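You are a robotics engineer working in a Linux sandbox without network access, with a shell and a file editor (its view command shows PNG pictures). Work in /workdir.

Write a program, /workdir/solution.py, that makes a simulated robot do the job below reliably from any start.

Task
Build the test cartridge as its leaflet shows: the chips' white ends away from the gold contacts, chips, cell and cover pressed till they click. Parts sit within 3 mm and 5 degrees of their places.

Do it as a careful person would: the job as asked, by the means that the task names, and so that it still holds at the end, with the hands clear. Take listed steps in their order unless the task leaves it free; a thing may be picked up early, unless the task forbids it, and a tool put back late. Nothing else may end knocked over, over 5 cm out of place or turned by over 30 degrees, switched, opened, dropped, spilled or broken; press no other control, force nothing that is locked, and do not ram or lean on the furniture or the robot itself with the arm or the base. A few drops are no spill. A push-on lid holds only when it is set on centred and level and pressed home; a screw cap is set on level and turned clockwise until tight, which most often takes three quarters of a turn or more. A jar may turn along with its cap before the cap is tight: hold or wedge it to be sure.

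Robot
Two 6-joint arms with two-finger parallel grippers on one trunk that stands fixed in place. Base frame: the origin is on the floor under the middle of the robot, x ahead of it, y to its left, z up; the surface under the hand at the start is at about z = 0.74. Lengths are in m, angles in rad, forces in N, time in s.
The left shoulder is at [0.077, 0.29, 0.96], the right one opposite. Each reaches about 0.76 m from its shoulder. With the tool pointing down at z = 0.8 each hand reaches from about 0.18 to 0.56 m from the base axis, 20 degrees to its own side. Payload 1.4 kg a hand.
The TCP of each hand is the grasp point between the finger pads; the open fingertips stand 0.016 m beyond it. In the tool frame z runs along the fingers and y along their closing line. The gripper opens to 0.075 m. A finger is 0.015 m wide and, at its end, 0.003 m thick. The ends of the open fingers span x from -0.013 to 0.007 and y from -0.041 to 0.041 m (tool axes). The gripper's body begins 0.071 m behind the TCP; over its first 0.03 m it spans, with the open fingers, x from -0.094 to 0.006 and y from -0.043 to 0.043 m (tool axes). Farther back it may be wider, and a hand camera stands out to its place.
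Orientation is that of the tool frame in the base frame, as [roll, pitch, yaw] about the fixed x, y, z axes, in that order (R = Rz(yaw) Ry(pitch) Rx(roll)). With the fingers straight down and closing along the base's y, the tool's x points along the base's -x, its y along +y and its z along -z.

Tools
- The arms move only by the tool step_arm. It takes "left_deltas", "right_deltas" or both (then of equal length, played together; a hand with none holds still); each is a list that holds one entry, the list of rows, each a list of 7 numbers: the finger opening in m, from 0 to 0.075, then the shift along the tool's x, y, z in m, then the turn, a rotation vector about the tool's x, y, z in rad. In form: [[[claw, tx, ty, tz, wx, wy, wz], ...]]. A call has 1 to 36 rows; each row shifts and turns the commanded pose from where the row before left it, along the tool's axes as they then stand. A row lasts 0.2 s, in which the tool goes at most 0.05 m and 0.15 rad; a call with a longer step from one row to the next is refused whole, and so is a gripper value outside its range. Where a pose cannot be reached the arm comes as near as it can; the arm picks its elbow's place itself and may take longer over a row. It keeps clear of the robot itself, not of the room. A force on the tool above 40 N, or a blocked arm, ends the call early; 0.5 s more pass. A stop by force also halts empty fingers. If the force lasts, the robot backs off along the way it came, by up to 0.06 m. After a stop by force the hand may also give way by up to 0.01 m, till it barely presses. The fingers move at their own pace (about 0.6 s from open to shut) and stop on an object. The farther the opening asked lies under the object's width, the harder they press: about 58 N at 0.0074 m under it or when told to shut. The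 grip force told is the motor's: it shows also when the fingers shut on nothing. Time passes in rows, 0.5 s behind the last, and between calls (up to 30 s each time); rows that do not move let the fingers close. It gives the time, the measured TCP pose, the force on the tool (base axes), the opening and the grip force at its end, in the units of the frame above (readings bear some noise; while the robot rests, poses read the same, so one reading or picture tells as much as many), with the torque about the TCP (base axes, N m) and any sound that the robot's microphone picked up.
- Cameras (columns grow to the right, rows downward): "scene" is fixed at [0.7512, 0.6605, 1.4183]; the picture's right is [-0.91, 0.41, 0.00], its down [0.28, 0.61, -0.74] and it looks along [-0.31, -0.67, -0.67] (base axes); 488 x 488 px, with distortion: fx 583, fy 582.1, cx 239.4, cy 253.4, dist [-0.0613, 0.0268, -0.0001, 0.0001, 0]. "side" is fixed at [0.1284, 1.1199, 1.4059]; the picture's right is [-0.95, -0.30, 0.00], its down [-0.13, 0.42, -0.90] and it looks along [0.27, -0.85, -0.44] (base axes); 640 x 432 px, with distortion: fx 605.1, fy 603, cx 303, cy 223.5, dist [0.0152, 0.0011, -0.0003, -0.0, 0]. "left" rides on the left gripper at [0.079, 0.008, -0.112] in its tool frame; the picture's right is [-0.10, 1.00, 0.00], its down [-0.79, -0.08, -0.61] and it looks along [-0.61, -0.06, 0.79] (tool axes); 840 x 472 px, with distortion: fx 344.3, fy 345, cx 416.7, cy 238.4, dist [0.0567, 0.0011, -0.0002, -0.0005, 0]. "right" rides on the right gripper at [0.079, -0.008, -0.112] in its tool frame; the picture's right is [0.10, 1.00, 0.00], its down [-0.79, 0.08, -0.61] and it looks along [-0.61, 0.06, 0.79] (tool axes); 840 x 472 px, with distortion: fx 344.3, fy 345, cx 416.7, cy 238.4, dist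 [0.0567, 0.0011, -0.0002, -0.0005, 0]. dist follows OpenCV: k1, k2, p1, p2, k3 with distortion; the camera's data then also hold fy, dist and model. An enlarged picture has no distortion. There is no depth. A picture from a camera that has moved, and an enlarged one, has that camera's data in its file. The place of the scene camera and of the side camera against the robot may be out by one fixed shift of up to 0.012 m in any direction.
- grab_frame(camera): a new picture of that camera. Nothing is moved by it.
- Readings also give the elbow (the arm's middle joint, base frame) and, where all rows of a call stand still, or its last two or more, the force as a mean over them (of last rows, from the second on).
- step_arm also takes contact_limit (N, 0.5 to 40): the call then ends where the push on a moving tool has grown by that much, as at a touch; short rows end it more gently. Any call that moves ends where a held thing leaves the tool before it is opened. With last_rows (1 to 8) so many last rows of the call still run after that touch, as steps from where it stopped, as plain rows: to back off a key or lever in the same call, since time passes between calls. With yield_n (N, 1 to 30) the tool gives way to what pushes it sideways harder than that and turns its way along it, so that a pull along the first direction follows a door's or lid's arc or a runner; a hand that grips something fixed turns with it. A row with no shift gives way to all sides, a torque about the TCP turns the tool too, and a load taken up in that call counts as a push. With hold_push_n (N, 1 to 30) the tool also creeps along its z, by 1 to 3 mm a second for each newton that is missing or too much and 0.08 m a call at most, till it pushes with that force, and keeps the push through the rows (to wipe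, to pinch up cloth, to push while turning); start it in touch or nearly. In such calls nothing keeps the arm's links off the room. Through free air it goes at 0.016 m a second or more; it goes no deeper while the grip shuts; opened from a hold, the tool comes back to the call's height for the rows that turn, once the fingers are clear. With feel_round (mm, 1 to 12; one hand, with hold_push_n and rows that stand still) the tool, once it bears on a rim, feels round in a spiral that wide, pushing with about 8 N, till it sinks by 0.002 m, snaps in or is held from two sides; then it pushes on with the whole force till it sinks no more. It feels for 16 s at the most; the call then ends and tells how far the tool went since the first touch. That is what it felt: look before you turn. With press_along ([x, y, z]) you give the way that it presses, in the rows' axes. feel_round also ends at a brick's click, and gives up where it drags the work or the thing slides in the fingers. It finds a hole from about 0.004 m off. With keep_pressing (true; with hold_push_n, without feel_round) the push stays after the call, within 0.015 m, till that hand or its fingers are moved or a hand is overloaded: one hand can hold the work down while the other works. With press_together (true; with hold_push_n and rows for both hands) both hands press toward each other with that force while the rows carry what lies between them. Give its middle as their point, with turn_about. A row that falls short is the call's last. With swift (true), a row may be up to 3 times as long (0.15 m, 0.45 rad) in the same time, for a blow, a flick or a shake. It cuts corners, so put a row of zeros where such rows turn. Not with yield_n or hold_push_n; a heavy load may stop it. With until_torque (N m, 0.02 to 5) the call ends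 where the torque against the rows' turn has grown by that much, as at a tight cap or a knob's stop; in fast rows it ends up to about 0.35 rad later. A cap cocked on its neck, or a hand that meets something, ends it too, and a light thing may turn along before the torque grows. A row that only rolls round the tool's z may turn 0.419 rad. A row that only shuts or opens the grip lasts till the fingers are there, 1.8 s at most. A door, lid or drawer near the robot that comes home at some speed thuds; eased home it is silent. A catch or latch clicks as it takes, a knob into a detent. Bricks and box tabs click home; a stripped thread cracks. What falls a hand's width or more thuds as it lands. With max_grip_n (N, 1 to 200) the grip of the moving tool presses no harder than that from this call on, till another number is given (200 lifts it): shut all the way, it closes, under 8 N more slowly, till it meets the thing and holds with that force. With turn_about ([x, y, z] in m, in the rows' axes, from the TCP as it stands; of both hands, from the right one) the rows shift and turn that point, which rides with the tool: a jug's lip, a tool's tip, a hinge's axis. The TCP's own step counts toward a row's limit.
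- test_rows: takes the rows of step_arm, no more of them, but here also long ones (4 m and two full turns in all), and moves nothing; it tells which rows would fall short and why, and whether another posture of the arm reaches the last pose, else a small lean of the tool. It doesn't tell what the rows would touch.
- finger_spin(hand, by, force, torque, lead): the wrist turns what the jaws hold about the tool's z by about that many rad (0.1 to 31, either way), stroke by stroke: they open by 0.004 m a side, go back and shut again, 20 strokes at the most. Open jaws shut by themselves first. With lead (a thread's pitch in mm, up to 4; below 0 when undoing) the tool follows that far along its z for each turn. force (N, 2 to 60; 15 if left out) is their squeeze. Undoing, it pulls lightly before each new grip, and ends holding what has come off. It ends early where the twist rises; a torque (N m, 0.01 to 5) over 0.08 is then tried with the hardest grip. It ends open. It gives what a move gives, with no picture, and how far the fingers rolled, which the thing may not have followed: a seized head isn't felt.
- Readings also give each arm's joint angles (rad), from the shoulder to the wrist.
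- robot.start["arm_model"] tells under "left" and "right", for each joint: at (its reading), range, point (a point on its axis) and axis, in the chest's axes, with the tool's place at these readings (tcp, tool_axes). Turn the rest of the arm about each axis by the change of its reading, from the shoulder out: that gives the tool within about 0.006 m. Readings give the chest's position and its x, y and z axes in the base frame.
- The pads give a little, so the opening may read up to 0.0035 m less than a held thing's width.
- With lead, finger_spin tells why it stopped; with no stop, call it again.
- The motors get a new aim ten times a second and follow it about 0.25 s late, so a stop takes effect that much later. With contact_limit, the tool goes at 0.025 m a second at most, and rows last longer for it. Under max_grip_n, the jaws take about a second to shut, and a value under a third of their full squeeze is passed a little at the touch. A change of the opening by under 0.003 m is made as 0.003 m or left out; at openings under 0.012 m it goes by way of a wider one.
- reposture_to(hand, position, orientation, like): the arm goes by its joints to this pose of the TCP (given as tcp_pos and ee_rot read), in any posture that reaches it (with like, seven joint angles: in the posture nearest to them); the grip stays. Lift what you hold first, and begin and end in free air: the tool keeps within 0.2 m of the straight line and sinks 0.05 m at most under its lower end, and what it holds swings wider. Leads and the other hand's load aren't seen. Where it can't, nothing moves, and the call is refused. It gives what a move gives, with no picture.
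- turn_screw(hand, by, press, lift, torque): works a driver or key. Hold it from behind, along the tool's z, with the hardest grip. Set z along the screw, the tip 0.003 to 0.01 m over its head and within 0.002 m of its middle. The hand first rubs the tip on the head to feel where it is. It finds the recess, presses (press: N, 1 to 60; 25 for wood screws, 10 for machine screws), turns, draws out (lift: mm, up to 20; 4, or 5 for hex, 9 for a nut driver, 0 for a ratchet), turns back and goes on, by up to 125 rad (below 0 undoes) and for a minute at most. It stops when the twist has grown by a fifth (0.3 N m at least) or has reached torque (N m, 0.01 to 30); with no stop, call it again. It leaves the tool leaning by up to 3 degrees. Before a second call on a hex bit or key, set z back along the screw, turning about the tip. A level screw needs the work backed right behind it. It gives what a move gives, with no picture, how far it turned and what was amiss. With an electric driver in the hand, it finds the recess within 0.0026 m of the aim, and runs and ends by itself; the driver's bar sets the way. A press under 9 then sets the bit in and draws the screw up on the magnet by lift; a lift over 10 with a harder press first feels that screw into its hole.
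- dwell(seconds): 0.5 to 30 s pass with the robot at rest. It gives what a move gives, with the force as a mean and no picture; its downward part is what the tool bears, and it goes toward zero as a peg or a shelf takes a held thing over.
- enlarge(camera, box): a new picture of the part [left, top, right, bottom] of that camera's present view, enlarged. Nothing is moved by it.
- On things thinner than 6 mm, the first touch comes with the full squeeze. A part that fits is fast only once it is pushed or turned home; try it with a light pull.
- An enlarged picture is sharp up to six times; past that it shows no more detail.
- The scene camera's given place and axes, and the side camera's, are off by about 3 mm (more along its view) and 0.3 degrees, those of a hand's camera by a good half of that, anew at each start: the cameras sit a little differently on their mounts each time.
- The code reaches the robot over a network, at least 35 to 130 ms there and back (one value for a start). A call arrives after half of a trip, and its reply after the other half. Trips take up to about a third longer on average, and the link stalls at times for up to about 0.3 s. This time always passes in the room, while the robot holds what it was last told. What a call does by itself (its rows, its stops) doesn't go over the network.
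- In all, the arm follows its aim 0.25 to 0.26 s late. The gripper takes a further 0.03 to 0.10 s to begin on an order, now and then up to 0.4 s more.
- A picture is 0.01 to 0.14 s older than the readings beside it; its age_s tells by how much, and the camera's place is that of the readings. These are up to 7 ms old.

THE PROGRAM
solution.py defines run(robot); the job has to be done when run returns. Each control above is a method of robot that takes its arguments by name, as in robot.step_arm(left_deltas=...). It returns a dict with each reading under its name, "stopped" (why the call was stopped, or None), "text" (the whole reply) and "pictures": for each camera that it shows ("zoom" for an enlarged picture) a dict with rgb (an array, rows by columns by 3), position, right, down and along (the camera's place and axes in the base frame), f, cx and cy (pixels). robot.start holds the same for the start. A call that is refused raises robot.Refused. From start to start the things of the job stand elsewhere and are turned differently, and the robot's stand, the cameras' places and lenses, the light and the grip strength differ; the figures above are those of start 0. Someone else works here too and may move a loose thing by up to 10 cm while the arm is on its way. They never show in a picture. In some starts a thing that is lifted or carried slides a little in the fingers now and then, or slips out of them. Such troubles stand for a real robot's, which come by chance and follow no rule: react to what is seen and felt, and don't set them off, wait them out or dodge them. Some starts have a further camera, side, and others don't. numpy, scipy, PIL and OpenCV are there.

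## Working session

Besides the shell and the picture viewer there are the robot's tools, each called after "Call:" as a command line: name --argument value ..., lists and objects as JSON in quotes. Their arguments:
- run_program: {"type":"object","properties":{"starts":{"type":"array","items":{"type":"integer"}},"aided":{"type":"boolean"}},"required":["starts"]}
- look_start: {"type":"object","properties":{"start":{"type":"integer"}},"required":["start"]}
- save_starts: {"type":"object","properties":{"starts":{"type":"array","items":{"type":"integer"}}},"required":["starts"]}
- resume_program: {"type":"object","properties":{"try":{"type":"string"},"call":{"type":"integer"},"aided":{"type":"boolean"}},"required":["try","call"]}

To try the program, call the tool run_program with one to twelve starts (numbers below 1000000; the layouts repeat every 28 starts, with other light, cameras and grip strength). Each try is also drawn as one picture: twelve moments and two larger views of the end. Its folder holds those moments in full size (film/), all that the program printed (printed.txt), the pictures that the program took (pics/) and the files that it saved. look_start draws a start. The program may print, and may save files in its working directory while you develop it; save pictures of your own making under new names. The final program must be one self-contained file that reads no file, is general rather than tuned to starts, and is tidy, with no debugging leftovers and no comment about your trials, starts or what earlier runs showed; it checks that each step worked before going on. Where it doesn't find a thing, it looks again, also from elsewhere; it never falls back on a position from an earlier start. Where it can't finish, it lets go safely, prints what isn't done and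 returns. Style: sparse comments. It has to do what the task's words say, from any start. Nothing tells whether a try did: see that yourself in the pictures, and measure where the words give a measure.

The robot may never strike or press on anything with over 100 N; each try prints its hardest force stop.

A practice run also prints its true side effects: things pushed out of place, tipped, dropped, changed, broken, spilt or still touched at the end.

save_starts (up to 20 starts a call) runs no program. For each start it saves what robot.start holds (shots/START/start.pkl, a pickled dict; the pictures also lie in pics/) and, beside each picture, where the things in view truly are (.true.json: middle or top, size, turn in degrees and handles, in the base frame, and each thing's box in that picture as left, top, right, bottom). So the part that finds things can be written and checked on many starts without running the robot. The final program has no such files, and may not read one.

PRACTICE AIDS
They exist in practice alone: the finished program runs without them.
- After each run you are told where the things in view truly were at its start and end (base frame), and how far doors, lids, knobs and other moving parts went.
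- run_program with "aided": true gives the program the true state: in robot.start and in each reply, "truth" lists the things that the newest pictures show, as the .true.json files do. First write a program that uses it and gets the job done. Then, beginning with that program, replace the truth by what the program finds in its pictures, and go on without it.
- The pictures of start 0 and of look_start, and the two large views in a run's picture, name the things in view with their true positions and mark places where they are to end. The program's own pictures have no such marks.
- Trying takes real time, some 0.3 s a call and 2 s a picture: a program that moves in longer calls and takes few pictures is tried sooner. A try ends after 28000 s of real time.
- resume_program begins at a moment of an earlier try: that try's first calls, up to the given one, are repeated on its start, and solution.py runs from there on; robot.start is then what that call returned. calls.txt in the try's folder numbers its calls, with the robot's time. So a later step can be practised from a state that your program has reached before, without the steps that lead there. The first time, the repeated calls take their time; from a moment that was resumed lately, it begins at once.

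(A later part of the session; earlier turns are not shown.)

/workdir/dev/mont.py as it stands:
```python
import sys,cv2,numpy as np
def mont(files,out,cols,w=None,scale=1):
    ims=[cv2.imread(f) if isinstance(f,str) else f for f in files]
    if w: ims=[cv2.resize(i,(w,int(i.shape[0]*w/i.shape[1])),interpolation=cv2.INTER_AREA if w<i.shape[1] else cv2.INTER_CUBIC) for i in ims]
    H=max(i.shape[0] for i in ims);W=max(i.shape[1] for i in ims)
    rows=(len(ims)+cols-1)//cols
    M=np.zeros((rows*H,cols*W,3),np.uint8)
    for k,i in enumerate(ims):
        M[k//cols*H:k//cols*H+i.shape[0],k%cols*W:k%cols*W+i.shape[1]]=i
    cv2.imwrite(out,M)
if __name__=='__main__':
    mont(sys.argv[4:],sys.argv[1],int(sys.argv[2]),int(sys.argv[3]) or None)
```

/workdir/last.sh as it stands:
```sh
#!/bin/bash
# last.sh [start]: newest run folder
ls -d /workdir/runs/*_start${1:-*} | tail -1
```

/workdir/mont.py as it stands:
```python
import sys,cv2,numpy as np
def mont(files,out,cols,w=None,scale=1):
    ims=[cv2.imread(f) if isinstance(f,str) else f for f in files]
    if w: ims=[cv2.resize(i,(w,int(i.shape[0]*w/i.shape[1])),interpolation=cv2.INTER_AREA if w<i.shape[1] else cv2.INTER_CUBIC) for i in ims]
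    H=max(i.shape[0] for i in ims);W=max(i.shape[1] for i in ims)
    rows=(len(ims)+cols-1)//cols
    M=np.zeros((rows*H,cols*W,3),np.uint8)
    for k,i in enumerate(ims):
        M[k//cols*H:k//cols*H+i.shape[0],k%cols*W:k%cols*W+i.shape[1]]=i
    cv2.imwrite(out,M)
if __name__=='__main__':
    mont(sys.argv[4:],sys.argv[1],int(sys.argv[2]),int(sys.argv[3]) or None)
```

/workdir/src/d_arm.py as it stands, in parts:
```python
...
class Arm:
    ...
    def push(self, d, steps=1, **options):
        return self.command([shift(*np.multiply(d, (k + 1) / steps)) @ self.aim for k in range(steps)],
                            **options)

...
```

```bash
cd /workdir && d=$(./last.sh); cut -c1-330 $d/printed.txt; rm -f view/a.png; python mont.py view/a.png 3 560 $d/o{03,06,07,08,10,11,12,13,14,15,16,17}.png
```

```text
mount [  78.7     6.15 -112.14] 0.8744062299519625
 look left d [ 0.97  2.1  -0.88  0.31  0.92 -0.46] sd [8.78 8.59 9.14 2.25 2.41 2.32] score 0.88 427
mount [  79.42   -9.4  -110.3 ] 0.8850013856167247
 look right d [ 3.71 -4.97 -2.5  -2.13  0.88  1.92] sd [8.77 8.51 8.94 2.23 2.41 2.32] score 0.86 432
 look left d [ 0.08 -1.36  0.59 -1.    0.98  0.02] sd [4.42 5.42 6.36 1.32 1.76 0.62] score 0.87 416
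 look left d [-0.09  1.1  -0.29  0.01  0.03  0.1 ] sd [1.46 1.81 1.92 0.21 0.35 0.26] score 0.88 298
 find cartridge board d [-0.08 -0.55 -0.39  0.    0.11 -0.04] sd [0.03 0.09 0.07 0.05 0.07 0.05] score 0.87 1878
  home [-0.18 -0.76 -0.99  0.05  0.09 -0.14]
down call 11 t 10.0 T [577.78 209.7  781.08] aim-read [-0.91  1.63 -1.08] F [-8.7, 0.7, 1.0] w 49.9 gf 0.0 | None | []
 look left d [-0.04  0.74  0.24  0.01 -0.01  0.04] sd [1.16 1.47 1.54 0.16 0.28 0.21] score 0.88 271
  off [ 0.78  0.72 -1.1  -0.03 -0.03  0.13]
grip call 13 t 11.8 T [577.53 210.45 781.61] aim-read [-0.71  1.63 -1.38] F [5.4, 0.3, 1.6] w 36.9 gf 58.1 | None | []
lift call 14 t 12.9 T [576.59 211.15 809.64] aim-read [0.5  0.25 0.56] F [-10.4, 0.1, -0.5] w 36.9 gf 57.6 | None | []
 look left d [-0.06 -0.75 -0.16  0.08  0.   -0.04] sd [1.03 1.41 1.48 0.16 0.27 0.2 ] score 0.93 491
 find cartridge board d [ 0.52 -0.1   0.46 -0.03  0.84  0.02] sd [0.03 0.08 0.05 0.04 0.07 0.05] score 0.85 1712
  in hand [-1.23 -0.12 -0.82  0.95  0.11 -0.26]
carry call 16 t 15.6 T [514.4   26.88 809.62] aim-read [-0.63 -0.8  -0.17] F [6.3, -3.6, -0.1] w 36.9 gf 58.3 | None | []
 look left d [-1.54  1.02 -2.61  0.45  0.03 -0.21] sd [2.43 2.34 2.58 0.32 0.42 0.34] score 0.83 236
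 look left d [ 2.37  1.46  0.98  0.1  -0.08  0.12] sd [1.4  1.51 1.71 0.2  0.28 0.23] score 0.80 536
 find cartridge board d [-0.02  0.08  0.05  0.02 -0.02 -0.01] sd [0.06 0.11 0.07 0.05 0.09 0.07] score 0.81 1282
  home [-2.19 -2.12 -0.04 -0.18 -0.09  0.23]
 look left d [-0.06  0.    0.14  0.02  0.03  0.03] sd [1.24 1.34 1.52 0.18 0.25 0.21] score 0.80 561
  home [-0.73  0.   -0.5  -0.    0.14 -0.16]
 look left d [ 0.19  0.08  0.41 -0.03 -0.01  0.01] sd [1.24 1.34 1.51 0.18 0.25 0.2 ] score 0.81 572
  home [-0.08 -0.   -0.2   0.01  0.16 -0.16]
down 10 call 24 t 22.5 T [513.19  25.53 775.93] aim-read [ 0.27  0.09 -2.25] F [6.7, -3.1, 5.7] w 36.9 gf 58.2 | None | []
 look left d [ 0.48  0.49  0.38 -0.04 -0.09  0.06] sd [1.26 1.35 1.53 0.18 0.25 0.21] score 0.82 662
   rel [-0.06  0.11 -0.01  0.   -0.25  0.25] 0.83
 look left d [-0.01 -0.04 -0.01 -0.02  0.   -0.02] sd [1.25 1.34 1.52 0.18 0.25 0.21] score 0.84 673
   rel [-0.09  0.12  0.01  0.   -0.19  0.22] 0.83
open call 27 t 25.2 T [515.76  25.77 778.04] aim-read [-1.83  0.29 -4.05] F [-2.1, 1.9, 0.3] w 46.0 gf 0.1 | None | []
 look left d [-0.27 -0.33 -0.83  0.16  0.04 -0.  ] sd [1.26 1.35 1.53 0.18 0.25 0.21] score 0.73 579
   rel [-0.33 -0.15 -0.01 -0.04 -0.11  0.02] 0.81
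up call 29 t 26.4 T [513.86  25.45 792.19] aim-read [-0.48 -0.1   0.86] F [6.5, -3.0, -1.5] w 46.0 gf 0.0 | None | []
 look left d [-0.24  0.3  -0.74 -0.04  0.12 -0.  ] sd [1.2  1.32 1.49 0.18 0.24 0.2 ] score 0.82 669
   rel [-0.34  0.01  0.06 -0.03 -0.12  0.05] 0.89
=== red
 look left d [ 0.8  -2.42  1.06 -0.55 -0.03 -0.11] sd [2.78 2.73 2.62 0.35 0.53 0.41] score 0.89 717
 look left d [ 0.  0.  0.  0. -0. -0.] sd [1.53 1.47 1.52 0.19 0.31 0.24] score 0.00 0
 find program chip d [-0.28 -1.86 -0.97 -0.2  -0.03 -0.15] sd [0.05 0.06 0.05 0.09 0.08 0.1 ] score 0.68 225
  home [-1.51 -1.04  0.8  -0.02  0.    0.08]
 look left d [-0. -0.  0. -0. -0. -0.] sd [1.54 1.47 1.52 0.19 0.31 0.24] score 0.00 0
  home [ 0.77 -0.59 -0.05 -0.01  0.06 -0.02]
 look left d [-0. -0.  0.  0.  0. -0.] sd [1.53 1.47 1.52 0.19 0.31 0.24] score 0.00 0
  home [ 1.27  0.13 -0.53  0.02  0.04  0.02]
 look left d [-0. -0. -0.  0. -0.  0.] sd [1.52 1.47 1.52 0.19 0.31 0.24] score 0.00 0
  home [-0.79 -0.69 -1.21  0.02  0.09  0.06]
 look left d [-0. -0.  0. -0. -0.  0.] sd [1.53 1.47 1.52 0.19 0.31 0.24] score 0.00 0
  home [-0.39 -0.25  0.35  0.01  0.02  0.  ]
down call 44 t 39.9 T [503.1  336.9  759.28] aim-read [-0.25 -0.48 -1.19] F [-0.3, -0.2, 2.1] w 48.9 gf 0.1 | None | []
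 look left d [-0.  0.  0.  0. -0.  0.] sd [1.61 1.51 1.55 0.19 0.32 0.25] score 0.00 0
  off [ 0.27  0.18  0.22  0.03  0.04 -0.05]
grip call 46 t 41.8 T [503.6  336.71 758.17] aim-read [-0.75 -0.28 -0.09] F [-1.2, 0.1, 0.8] w 35.6 gf 16.9 | None | []
lift call 47 t 42.9 T [502.93 336.53 787.15] aim-read [-0.01 -0.07  0.84] F [-0.6, -0.4, -2.1] w 35.6 gf 16.7 | None | []
 look left d [0.06 1.27 1.41 0.85 0.07 0.09] sd [1.42 1.42 1.47 0.18 0.3  0.23] score 0.91 211
 find program chip d [ 0.58  0.22  0.17 -0.1  -0.28  0.21] sd [0.08 0.11 0.08 0.11 0.11 0.17] score 0.68 246
  in hand [-0.24  0.01 -1.06 -0.1  -0.44  0.07]
carry call 50 t 47.4 T [569.62 124.   801.48] aim-read [-0.81  1.88 -0.88] F [-10.5, 5.4, 0.8] w 35.6 gf 16.6 | None | []
 look left d [-1.02  1.61 -0.28 -0.05  0.26 -0.09] sd [2.84 3.3  3.46 0.49 0.62 0.42] score 0.96 454
 look left d [ 0.  0.  0.  0. -0. -0.] sd [1.28 1.63 1.72 0.2  0.29 0.23] score 0.00 0
 find program chip d [ 0.01  0.   -0.1  -0.16  0.19 -0.08] sd [0.12 0.08 0.09 0.1  0.11 0.17] score 0.64 193
  home [ 0.3   0.82 -0.42  0.37 -0.44  0.43]
down 8 call 54 t 50.2 T [569.44 125.69 769.81] aim-read [-0.67  0.26 -3.67] F [6.2, -3.7, 4.5] w 35.6 gf 16.9 | None | []
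 look left d [ 0.  0.  0.  0.  0. -0.] sd [1.3  1.65 1.73 0.2  0.29 0.24] score 0.00 0
   rel [ 0.41 -0.34  0.16 -0.41  0.62 -0.33] 0.60
 look left d [ 0.  0.  0.  0.  0. -0.] sd [1.3  1.65 1.73 0.2  0.29 0.24] score 0.00 0
   rel [ 0.4  -0.33  0.16 -0.4   0.63 -0.29] 0.60
open call 57 t 52.0 T [569.24 125.   769.99] aim-read [-0.47  0.96 -3.87] F [1.0, -1.0, -0.6] w 43.7 gf 0.1 | None | []
 look left d [ 0.  0.  0.  0.  0. -0.] sd [1.3  1.65 1.74 0.2  0.29 0.24] score 0.00 0
   rel [ 0.27 -0.86  0.2   0.29 -0.41 -0.42] 0.65
up call 59 t 53.0 T [568.03 125.54 783.49] aim-read [0.83 0.39 2.68] F [-4.3, 2.6, -1.3] w 43.7 gf 0.1 | None | []
 look left d [ 0.  0.  0. -0.  0.  0.] sd [1.25 1.62 1.71 0.2  0.29 0.23] score 0.00 0
   rel [ 0.74 -0.98  0.71  0.17 -0.44 -0.49] 0.67
 look left d [-1.2  -0.21  0.25 -0.01  0.06 -0.18] sd [1.7  2.15 2.44 0.25 0.39 0.32] score 0.82 1037
 look left d [-0. -0.  0.  0. -0.  0.] sd [1.31 1.58 1.73 0.18 0.28 0.23] score 0.00 0
 find program chip d [-2.24 -1.34 -1.55 -0.25  0.55 -0.03] sd [0.08 0.09 0.08 0.09 0.08 0.04] score 0.90 307
  home [-2.54 -1.4  -1.53 -0.17  0.49 -0.1 ]
 look left d [ 0.  0.  0. -0.  0.  0.] sd [1.32 1.57 1.72 0.18 0.28 0.23] score 0.00 0
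  home [ 0.55  0.1   0.56 -0.01 -0.22 -0.03]
down call 68 t 62.0 T [567.28 131.61 771.13] aim-read [-0.54  0.41 -1.63] F [-1.4, 1.0, 0.7] w 25.7 gf 0.1 | None | []
 look left d [ 0. -0.  0.  0. -0. -0.] sd [1.36 1.6  1.74 0.18 0.29 0.24] score 0.00 0
  off [-0.12 -0.42  0.9   0.1   0.21  0.03]
grip call 70 t 63.8 T [566.77 131.31 770.63] aim-read [-0.04  0.71 -1.13] F [1.7, -0.5, 1.3] w 14.8 gf 17.2 | None | []
lift call 71 t 64.8 T [566.72 131.47 796.94] aim-read [0.15 0.5  2.43] F [0.0, 0.9, -0.9] w 14.8 gf 16.8 | None | []
 look left d [0. 0. 0. 0. 0. 0.] sd [1.24 1.53 1.68 0.17 0.28 0.23] score 0.00 0
 find program chip d [-0.81 -0.37  0.78  0.86 -0.79  0.2 ] sd [0.11 0.13 0.11 0.11 0.11 0.05] score 0.81 147
  in hand [ 0.16  0.11 -0.49 -1.11 -0.03  0.32]
carry call 73 t 67.0 T [507.63  65.17 810.8 ] aim-read [0.07 0.12 1.21] F [-2.2, 1.6, -1.4] w 14.8 gf 17.0 | None | []
 look left d [ 0.33  1.   -1.1   0.14  0.14 -0.19] sd [2.07 2.33 2.59 0.33 0.41 0.36] score 0.93 1621
 look left d [ 0.5   0.64  0.54  0.02 -0.12  0.04] sd [1.35 1.51 1.64 0.21 0.26 0.24] score 0.77 1881
 find program chip d [ 0.22  0.   -0.19  0.07 -0.13  0.01] sd [0.19 0.03 0.12 0.16 0.07 0.05] score 0.86 146
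  home [-0.77 -1.45  0.28 -0.17 -0.19  0.2 ]
 look left d [ 0.48  0.15 -0.3  -0.02  0.04  0.04] sd [1.33 1.48 1.62 0.21 0.26 0.23] score 0.74 1749
  home [-0.46  0.66 -0.2   0.26  0.27 -0.18]
 look left d [-0.54  0.11  0.27  0.08  0.01 -0.01] sd [1.32 1.47 1.6  0.21 0.26 0.23] score 0.75 1834
  home [-0.05  0.27  0.24 -0.13 -0.39 -0.19]
down 2 call 81 t 73.9 T [507.73  65.17 785.98] aim-read [-0.63  0.3  -1.84] F [0.7, 0.6, 2.5] w 14.8 gf 16.9 | None | []
 look left d [ 0.7   0.03 -0.56 -0.15 -0.17 -0.09] sd [1.32 1.48 1.61 0.21 0.26 0.23] score 0.70 1662
   rel [ 0.91 -0.17  5.73 -0.11  0.07  0.02] 0.85
down 2 call 83 t 75.0 T [508.53  65.02 784.12] aim-read [-0.74  0.54 -2.56] F [-0.5, 1.4, 3.7] w 14.8 gf 17.0 | None | []
 look left d [ 0.08  0.18  0.52 -0.1  -0.01 -0.03] sd [1.33 1.48 1.61 0.21 0.26 0.23] score 0.69 1657
   rel [ 1.18 -0.18  4.93 -0.11 -0.08  0.02] 0.85
down 2 call 85 t 76.2 T [509.11  65.1  783.64] aim-read [-1.26  0.68 -3.57] F [-2.6, 0.7, 5.6] w 14.8 gf 17.0 | None | []
 look left d [-0.32  0.07  0.33 -0.   -0.13  0.01] sd [1.33 1.48 1.61 0.21 0.26 0.23] score 0.67 1604
   rel [ 1.24 -0.2   4.37 -0.12 -0.18  0.05] 0.85
down 2 call 87 t 77.3 T [509.18  65.18 783.46] aim-read [-1.67  0.72 -5.08] F [3.8, -2.3, 6.7] w 14.8 gf 17.1 | None | []
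 look left d [-0.29 -0.05 -0.32  0.18 -0.06  0.19] sd [1.33 1.48 1.62 0.21 0.26 0.23] score 0.65 1499
   rel [ 1.55 -0.22  3.62 -0.09 -1.11  0.1 ] 0.85
 look left d [-0.03 -0.01  0.01  0.01  0.01  0.  ] sd [1.33 1.48 1.61 0.21 0.26 0.23] score 0.65 1545
   rel [ 1.52 -0.21  3.64 -0.1  -1.13  0.09] 0.85
open call 90 t 80.3 T [508.26  65.3  784.75] aim-read [-1.07  0.52 -6.68] F [-0.1, 0.2, 0.1] w 19.8 gf 0.1 | None | []
 look left d [ 0.44 -0.08 -0.82 -0.06  0.25 -0.12] sd [1.32 1.48 1.61 0.21 0.26 0.23] score 0.72 1758
   rel [  0.78  -0.13   4.24  -0.45 -11.69   0.  ] 0.71
up call 92 t 81.5 T [508.11  65.26 795.44] aim-read [-0.49  0.32  1.77] F [-0.5, -0.2, -3.3] w 19.8 gf 0.0 | None | []
 look left d [-0.5   0.46 -0.48  0.09  0.16  0.03] sd [1.3  1.46 1.61 0.21 0.26 0.23] score 0.74 1968
   rel [  0.6   -0.     4.47  -0.27 -12.74   0.14] 0.92
 look left d [ 0.94  0.37  1.01 -0.05 -0.13  0.19] sd [1.29 1.48 1.63 0.21 0.26 0.23] score 0.90 1634
 look left d [-0.48 -0.24 -0.19 -0.06  0.07 -0.14] sd [1.31 1.49 1.62 0.21 0.26 0.23] score 0.76 2160
  over [-0.44 -0.32  5.84 -0.35  0.01 -0.18]
press 8 call 98 t 86.1 T [514.24  64.73 790.39] aim-read [0. 0. 0.] F [3.3, -1.4, 2.8] w 0.0 gf 45.0 | stopped in row 4 (left hand): the force on the tool changed by as much as was asked; the commanded pose now lies on the row's line, as far along as the tool got | ["stopped in row 4 (left hand): the force on the tool changed by
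 look left d [-0.16  0.1   0.39  0.14  0.08  0.07] sd [1.31 1.49 1.63 0.21 0.26 0.23] score 0.75 2077
   rel [-0.45  0.09  4.67  0.26 -4.49  0.17] 0.64
  tip [ 1.09 -0.19  4.79 -0.09 -0.42 -0.07]
 look left d [ 0.06 -0.22 -0.06 -0.09 -0.07 -0.12] sd [1.29 1.47 1.61 0.21 0.26 0.23] score 0.74 2085
  over [-0.87  0.99  5.45  0.41  0.54 -0.18]
press 15 call 103 t 91.2 T [511.49  66.73 787.95] aim-read [0. 0. 0.] F [-1.4, 1.6, 4.2] w 0.0 gf 45.1 | stopped in row 8 (left hand): the force on the tool changed by as much as was asked; the commanded pose now lies on the row's line, as far along as the tool got | ["stopped in row 8 (left hand): the force on the tool changed 
 look left d [-0.52 -0.73  0.49  0.12 -0.02  0.06] sd [1.31 1.49 1.62 0.21 0.26 0.23] score 0.73 2019
   rel [ 0.58  0.01  2.58 -0.45 -6.72  0.04] 0.96
  tip [-2.02  0.98  2.46  0.53  0.29 -0.23]
 look left d [ 0.35  1.33 -0.36 -0.06 -0.04  0.08] sd [1.31 1.48 1.62 0.21 0.26 0.23] score 0.71 1843
  over [ 0.61  0.77  3.73 -0.25  0.18  0.14]
press 25 call 108 t 97.3 T [515.86  67.4  785.7 ] aim-read [0. 0. 0.] F [1.2, -1.1, 5.3] w 0.0 gf 44.2 | stopped in row 12 (left hand): the force on the tool changed by as much as was asked; the commanded pose now lies on the row's line, as far along as the tool got | ['heard: snap', "stopped in row 12 (left hand): the force on 
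 look left d [-1.62 -1.78  0.63  0.19 -0.03  0.  ] sd [1.32 1.5  1.63 0.21 0.26 0.23] score 0.67 1855
   rel [ 0.43  0.04  0.16  0.02 -0.22 -0.07] 0.97
  tip [ 1.26  0.6   0.35  0.2  -0.47  0.03]
 look left d [ 1.17  2.31 -0.55 -0.06  0.09  0.13] sd [1.3  1.48 1.61 0.21 0.26 0.23] score 0.66 1718
  over [-0.51  1.08  2.74 -0.15  0.59  0.16]
press 32 call 113 t 104.0 T [513.15  68.12 784.27] aim-read [0. 0. 0.] F [-8.4, 3.2, 12.1] w 0.0 gf 44.2 | stopped in row 15 (left hand): the force on the tool changed by as much as was asked; the commanded pose now lies on the row's line, as far along as the tool got | ["stopped in row 15 (left hand): the force on the tool chan
 look left d [-0.83 -2.48  2.01 -0.09 -0.26 -0.16] sd [1.32 1.49 1.62 0.21 0.26 0.23] score 0.66 1865
   rel [ 0.39  0.04  0.21 -0.05 -0.22 -0.17] 0.97
  tip [-0.67  0.61  0.29  0.49  0.05 -0.18]
 look left d [-0.59  0.54 -2.36  0.16  0.26  0.01] sd [1.31 1.48 1.62 0.21 0.26 0.23] score 0.68 1826
   rel [ 0.38  0.04  0.25  0.03 -0.25 -0.14] 0.97[ WARN:0@0.069] global loadsave.cpp:275 findDecoder imread_('/workdir/runs/013_start0/o17.png'): can't open/read file: check file path/integrity
Traceback (most recent call last):
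  File "/workdir/mont.py", line 12, in <module>
    mont(sys.argv[4:],sys.argv[1],int(sys.argv[2]),int(sys.argv[3]) or None)
    ~~~~^^^^^^^^^^^^^^^^^^^^^^^^^^^^^^^^^^^^^^^^^^^^^^^^^^^^^^^^^^^^^^^^^^^^
  File "/workdir/mont.py", line 4, in mont
    if w: ims=[cv2.resize(i,(w,int(i.shape[0]*w/i.shape[1])),interpolation=cv2.INTER_AREA if w<i.shape[1] else cv2.INTER_CUBIC) for i in ims]
                                   ^^^^^^^
AttributeError: 'NoneType' object has no attribute 'shape'
```

```bash
cd /workdir && d=$(./last.sh); rm -f view/a.png; python mont.py view/a.png 3 560 $d/o{04,06,07,09,11,12,13,14,15}.png; ls $d
```

```text
calls.txt
film
film.png
log.pkl
o01.png
o02.png
o03.png
o04.png
o05.png
o06.png
o07.png
o08.png
o09.png
o10.png
o11.png
o12.png
o13.png
o14.png
o15.png
o16.png
pics
printed.txt
solution.py
```

View /workdir/view/a.png

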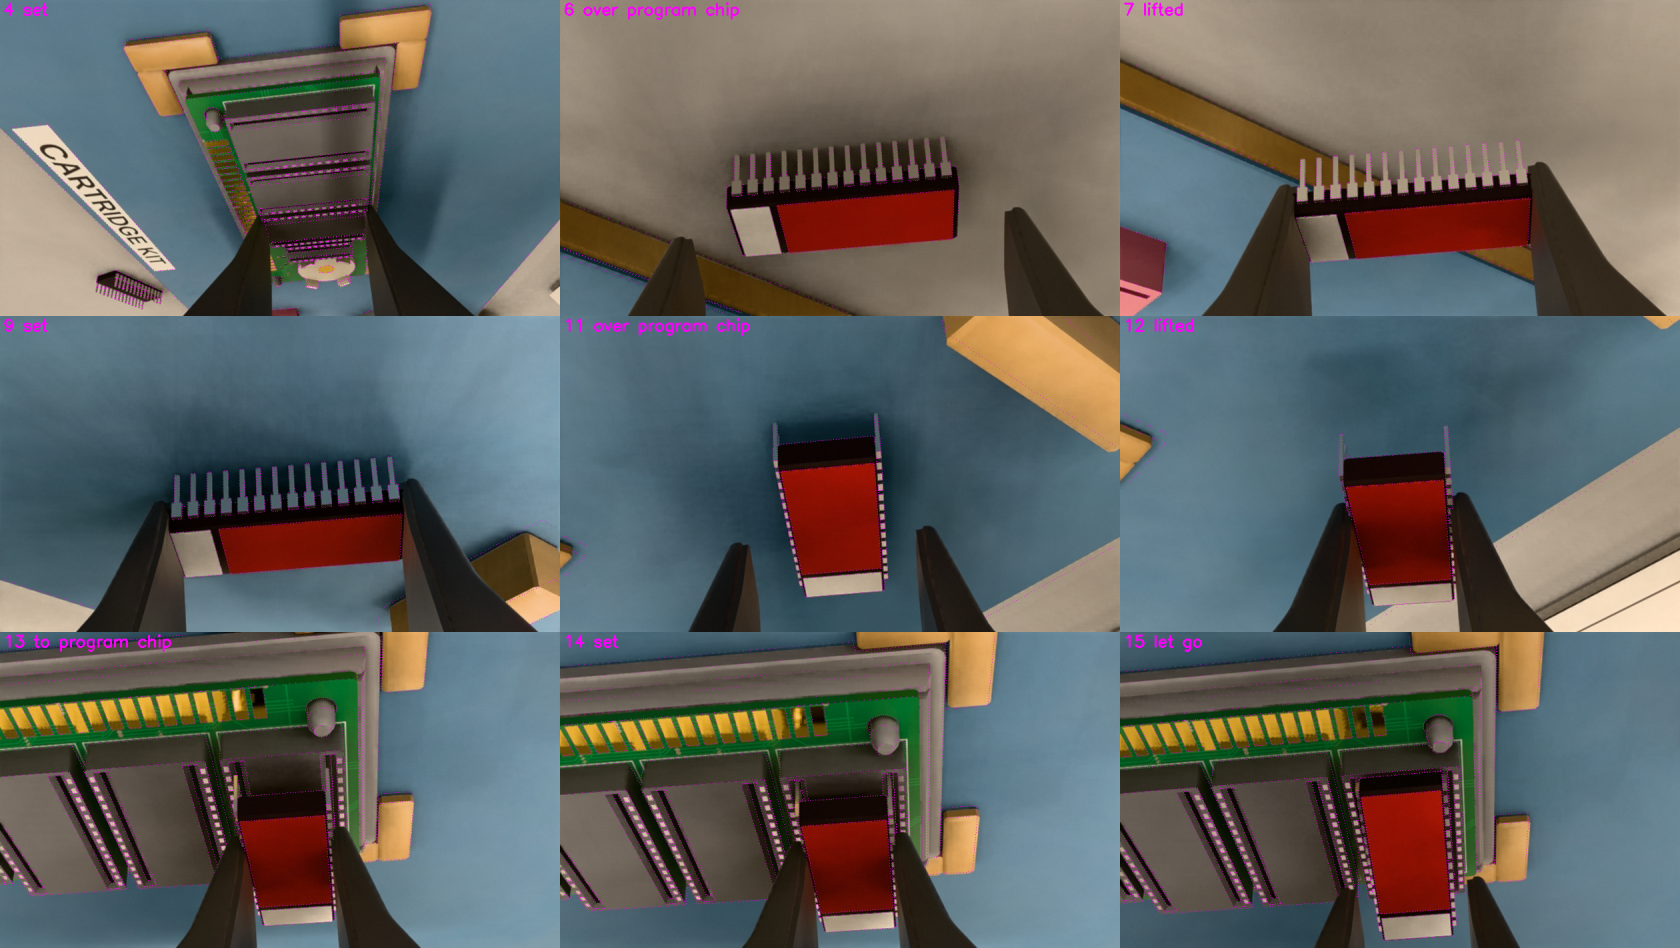

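```bash
cd /workdir && ls . src dev && cat src/a_geom.py
```

```text
.:
dev
last.sh
mont.py
pics
runs
shots
show.py
solution.py
src
start0
view

dev:
__pycache__
back.py
base.py
calib0.py
calib1.py
calib2.py
calib3.py
exp.py
fing0.py
fing1.py
finger.pkl
lib.py
mont.py
ortho.py
pshapes.py
reach.py
small.py
tab.py
views.pkl
views1.pkl
views2.pkl
views3.pkl

src:
a_geom.py
b_vision.py
c_parts.py
d_arm.py
"""Builds the test cartridge: board, three big chips, logic chip, coin cell, cover.

Lengths are in mm inside this file. Every thing has a small polygon model; fitting these
models to the edges in the pictures tells where the things and the hands truly are.
"""
import itertools

import cv2
import numpy as np
from scipy.spatial import ConvexHull
from scipy.spatial.transform import Rotation

DEG = np.pi / 180
HANDS = {"left": 1, "right": -1}


# ---------------------------------------------------------------- poses

def pose(R=None, p=(0, 0, 0)):
    T = np.eye(4)
    if R is not None:
        T[:3, :3] = R
    T[:3, 3] = p
    return T


def shift(x=0, y=0, z=0):
    return pose(p=(x, y, z))


def rot(v):
    return cv2.Rodrigues(np.asarray(v, float))[0]


def turn(x=0, y=0, z=0):
    return pose(rot(np.array([x, y, z]) * DEG))


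def rotvec(T):
    return Rotation.from_matrix(T[:3, :3]).as_rotvec()


def inv(T):
    return pose(T[:3, :3].T, -T[:3, :3].T @ T[:3, 3])


def apply(T, P):
    return np.asarray(P, float) @ T[:3, :3].T + T[:3, 3]


def nudged(T, d):
    """T shifted by d[:3] and turned about its own origin by d[3:] degrees, in outer axes."""
    return pose(rot(np.asarray(d[3:]) * DEG) @ T[:3, :3], T[:3, 3] + d[:3])


def gap(A, B):
    """The nudge that takes A to B."""
    return np.r_[B[:3, 3] - A[:3, 3], rotvec(B @ inv(A)) / DEG]


def norm(v):
    return float(np.linalg.norm(v))


def heading(T):
    return np.arctan2(T[1, 0] - T[0, 1], T[0, 0] + T[1, 1]) / DEG


def tilt(T):
    return np.arccos(np.clip(T[2, 2], -1, 1)) / DEG


def tool_pose(p, yaw=0, lean=0):
    """Fingers down, closing level; a positive lean points them away from the hand's camera."""
    return shift(*p) @ turn(z=yaw) @ turn(y=180 - lean)


def between(A, B, step, angle):
    d = gap(A, B)
    n = max(1, int(np.ceil(max(norm(d[:3]) / step, norm(d[3:]) / angle))))
    return [nudged(A, d * k / n) for k in range(1, n + 1)]


# ---------------------------------------------------------------- arm kinematics

JOINT_LOW = np.array([-2.583, -1.536, 0.035, -1.536, 0.035, -2.059])
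JOINT_HIGH = np.array([3.019, 2.059, 3.054, 1.536, 3.107, 2.059])
JOINT_ZERO = np.array([0, 0, np.pi / 2, np.pi / 2, np.pi / 2, 0])


def forward(hand, q):
    """The tool's pose, and a point and the axis of each joint."""
    s = HANDS[hand]
    points = np.array([[60, 0, 960], [80, 0, 960], [80, 0, 1224], [325, 0, 1284],
                       [325, 0, 1210], [325, 0, 1210]]) + [0, 300.0 * s, 0]
    axes = np.array([[0, 0, -s], [0, 1, 0], [0, 1, 0], [0, 1, 0], [s, 0, 0], [0, 0, s]], float)
    T, P, A = np.eye(4), [], []
    for p, a, angle in zip(points, axes, q - JOINT_ZERO):
        P.append(apply(T, p))
        A.append(T[:3, :3] @ a)
        R = rot(a * angle)
        T = T @ pose(R, p - R @ p)
    return T @ tool_pose((281, 300 * s, 1043.7)), np.array(P), np.array(A)


def joints_for(hand, T):
    """Joint angles for one tool pose or a stack of them; NaN where it is out of reach."""
    s = HANDS[hand]
    x, y, z = T[..., :3, 0], T[..., :3, 1], T[..., :3, 2]
    w = T[..., :3, 3] - 44 * x - 166.3 * z - [60, 300 * s, 960]
    swing = np.arctan2(w[..., 1], w[..., 0])
    across = np.stack([-np.sin(swing), np.cos(swing), 0 * swing], -1)
    pitch = np.arctan2(-z[..., 0] * np.cos(swing) - z[..., 1] * np.sin(swing), -z[..., 2])
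    side = np.arcsin(np.clip((z * across).sum(-1), -1, 1))
    spin = np.arctan2(-(x * across).sum(-1), (y * across).sum(-1))
    out = np.hypot(w[..., 0], w[..., 1]) - 20 + 74 * np.sin(pitch)
    up = w[..., 2] + 74 * np.cos(pitch)
    upper, fore = 264, np.hypot(245, 60)
    c = (out ** 2 + up ** 2 - upper ** 2 - fore ** 2) / (2 * upper * fore)
    bend = np.arccos(np.where(np.abs(c) < 1, c, np.nan))
    q2 = np.arctan2(out, up) - np.arctan2(fore * np.sin(bend), upper + fore * np.cos(bend))
    q3 = bend + np.arctan2(60, 245)
    q4 = (pitch - q2 - q3) % (2 * np.pi) - np.pi
    return np.stack([-s * swing, q2, q3, q4, np.pi / 2 + s * side, s * spin], -1)


def ease(hand, T):
    """How far (rad) the arm stays from its joint limits and from being stretched out."""
    q = joints_for(hand, T)
    room = np.minimum(q - JOINT_LOW, JOINT_HIGH - q).min(-1)
    return np.nan_to_num(np.minimum(room, 0.6 * (q[..., 2] - 0.5)), nan=-1)
```

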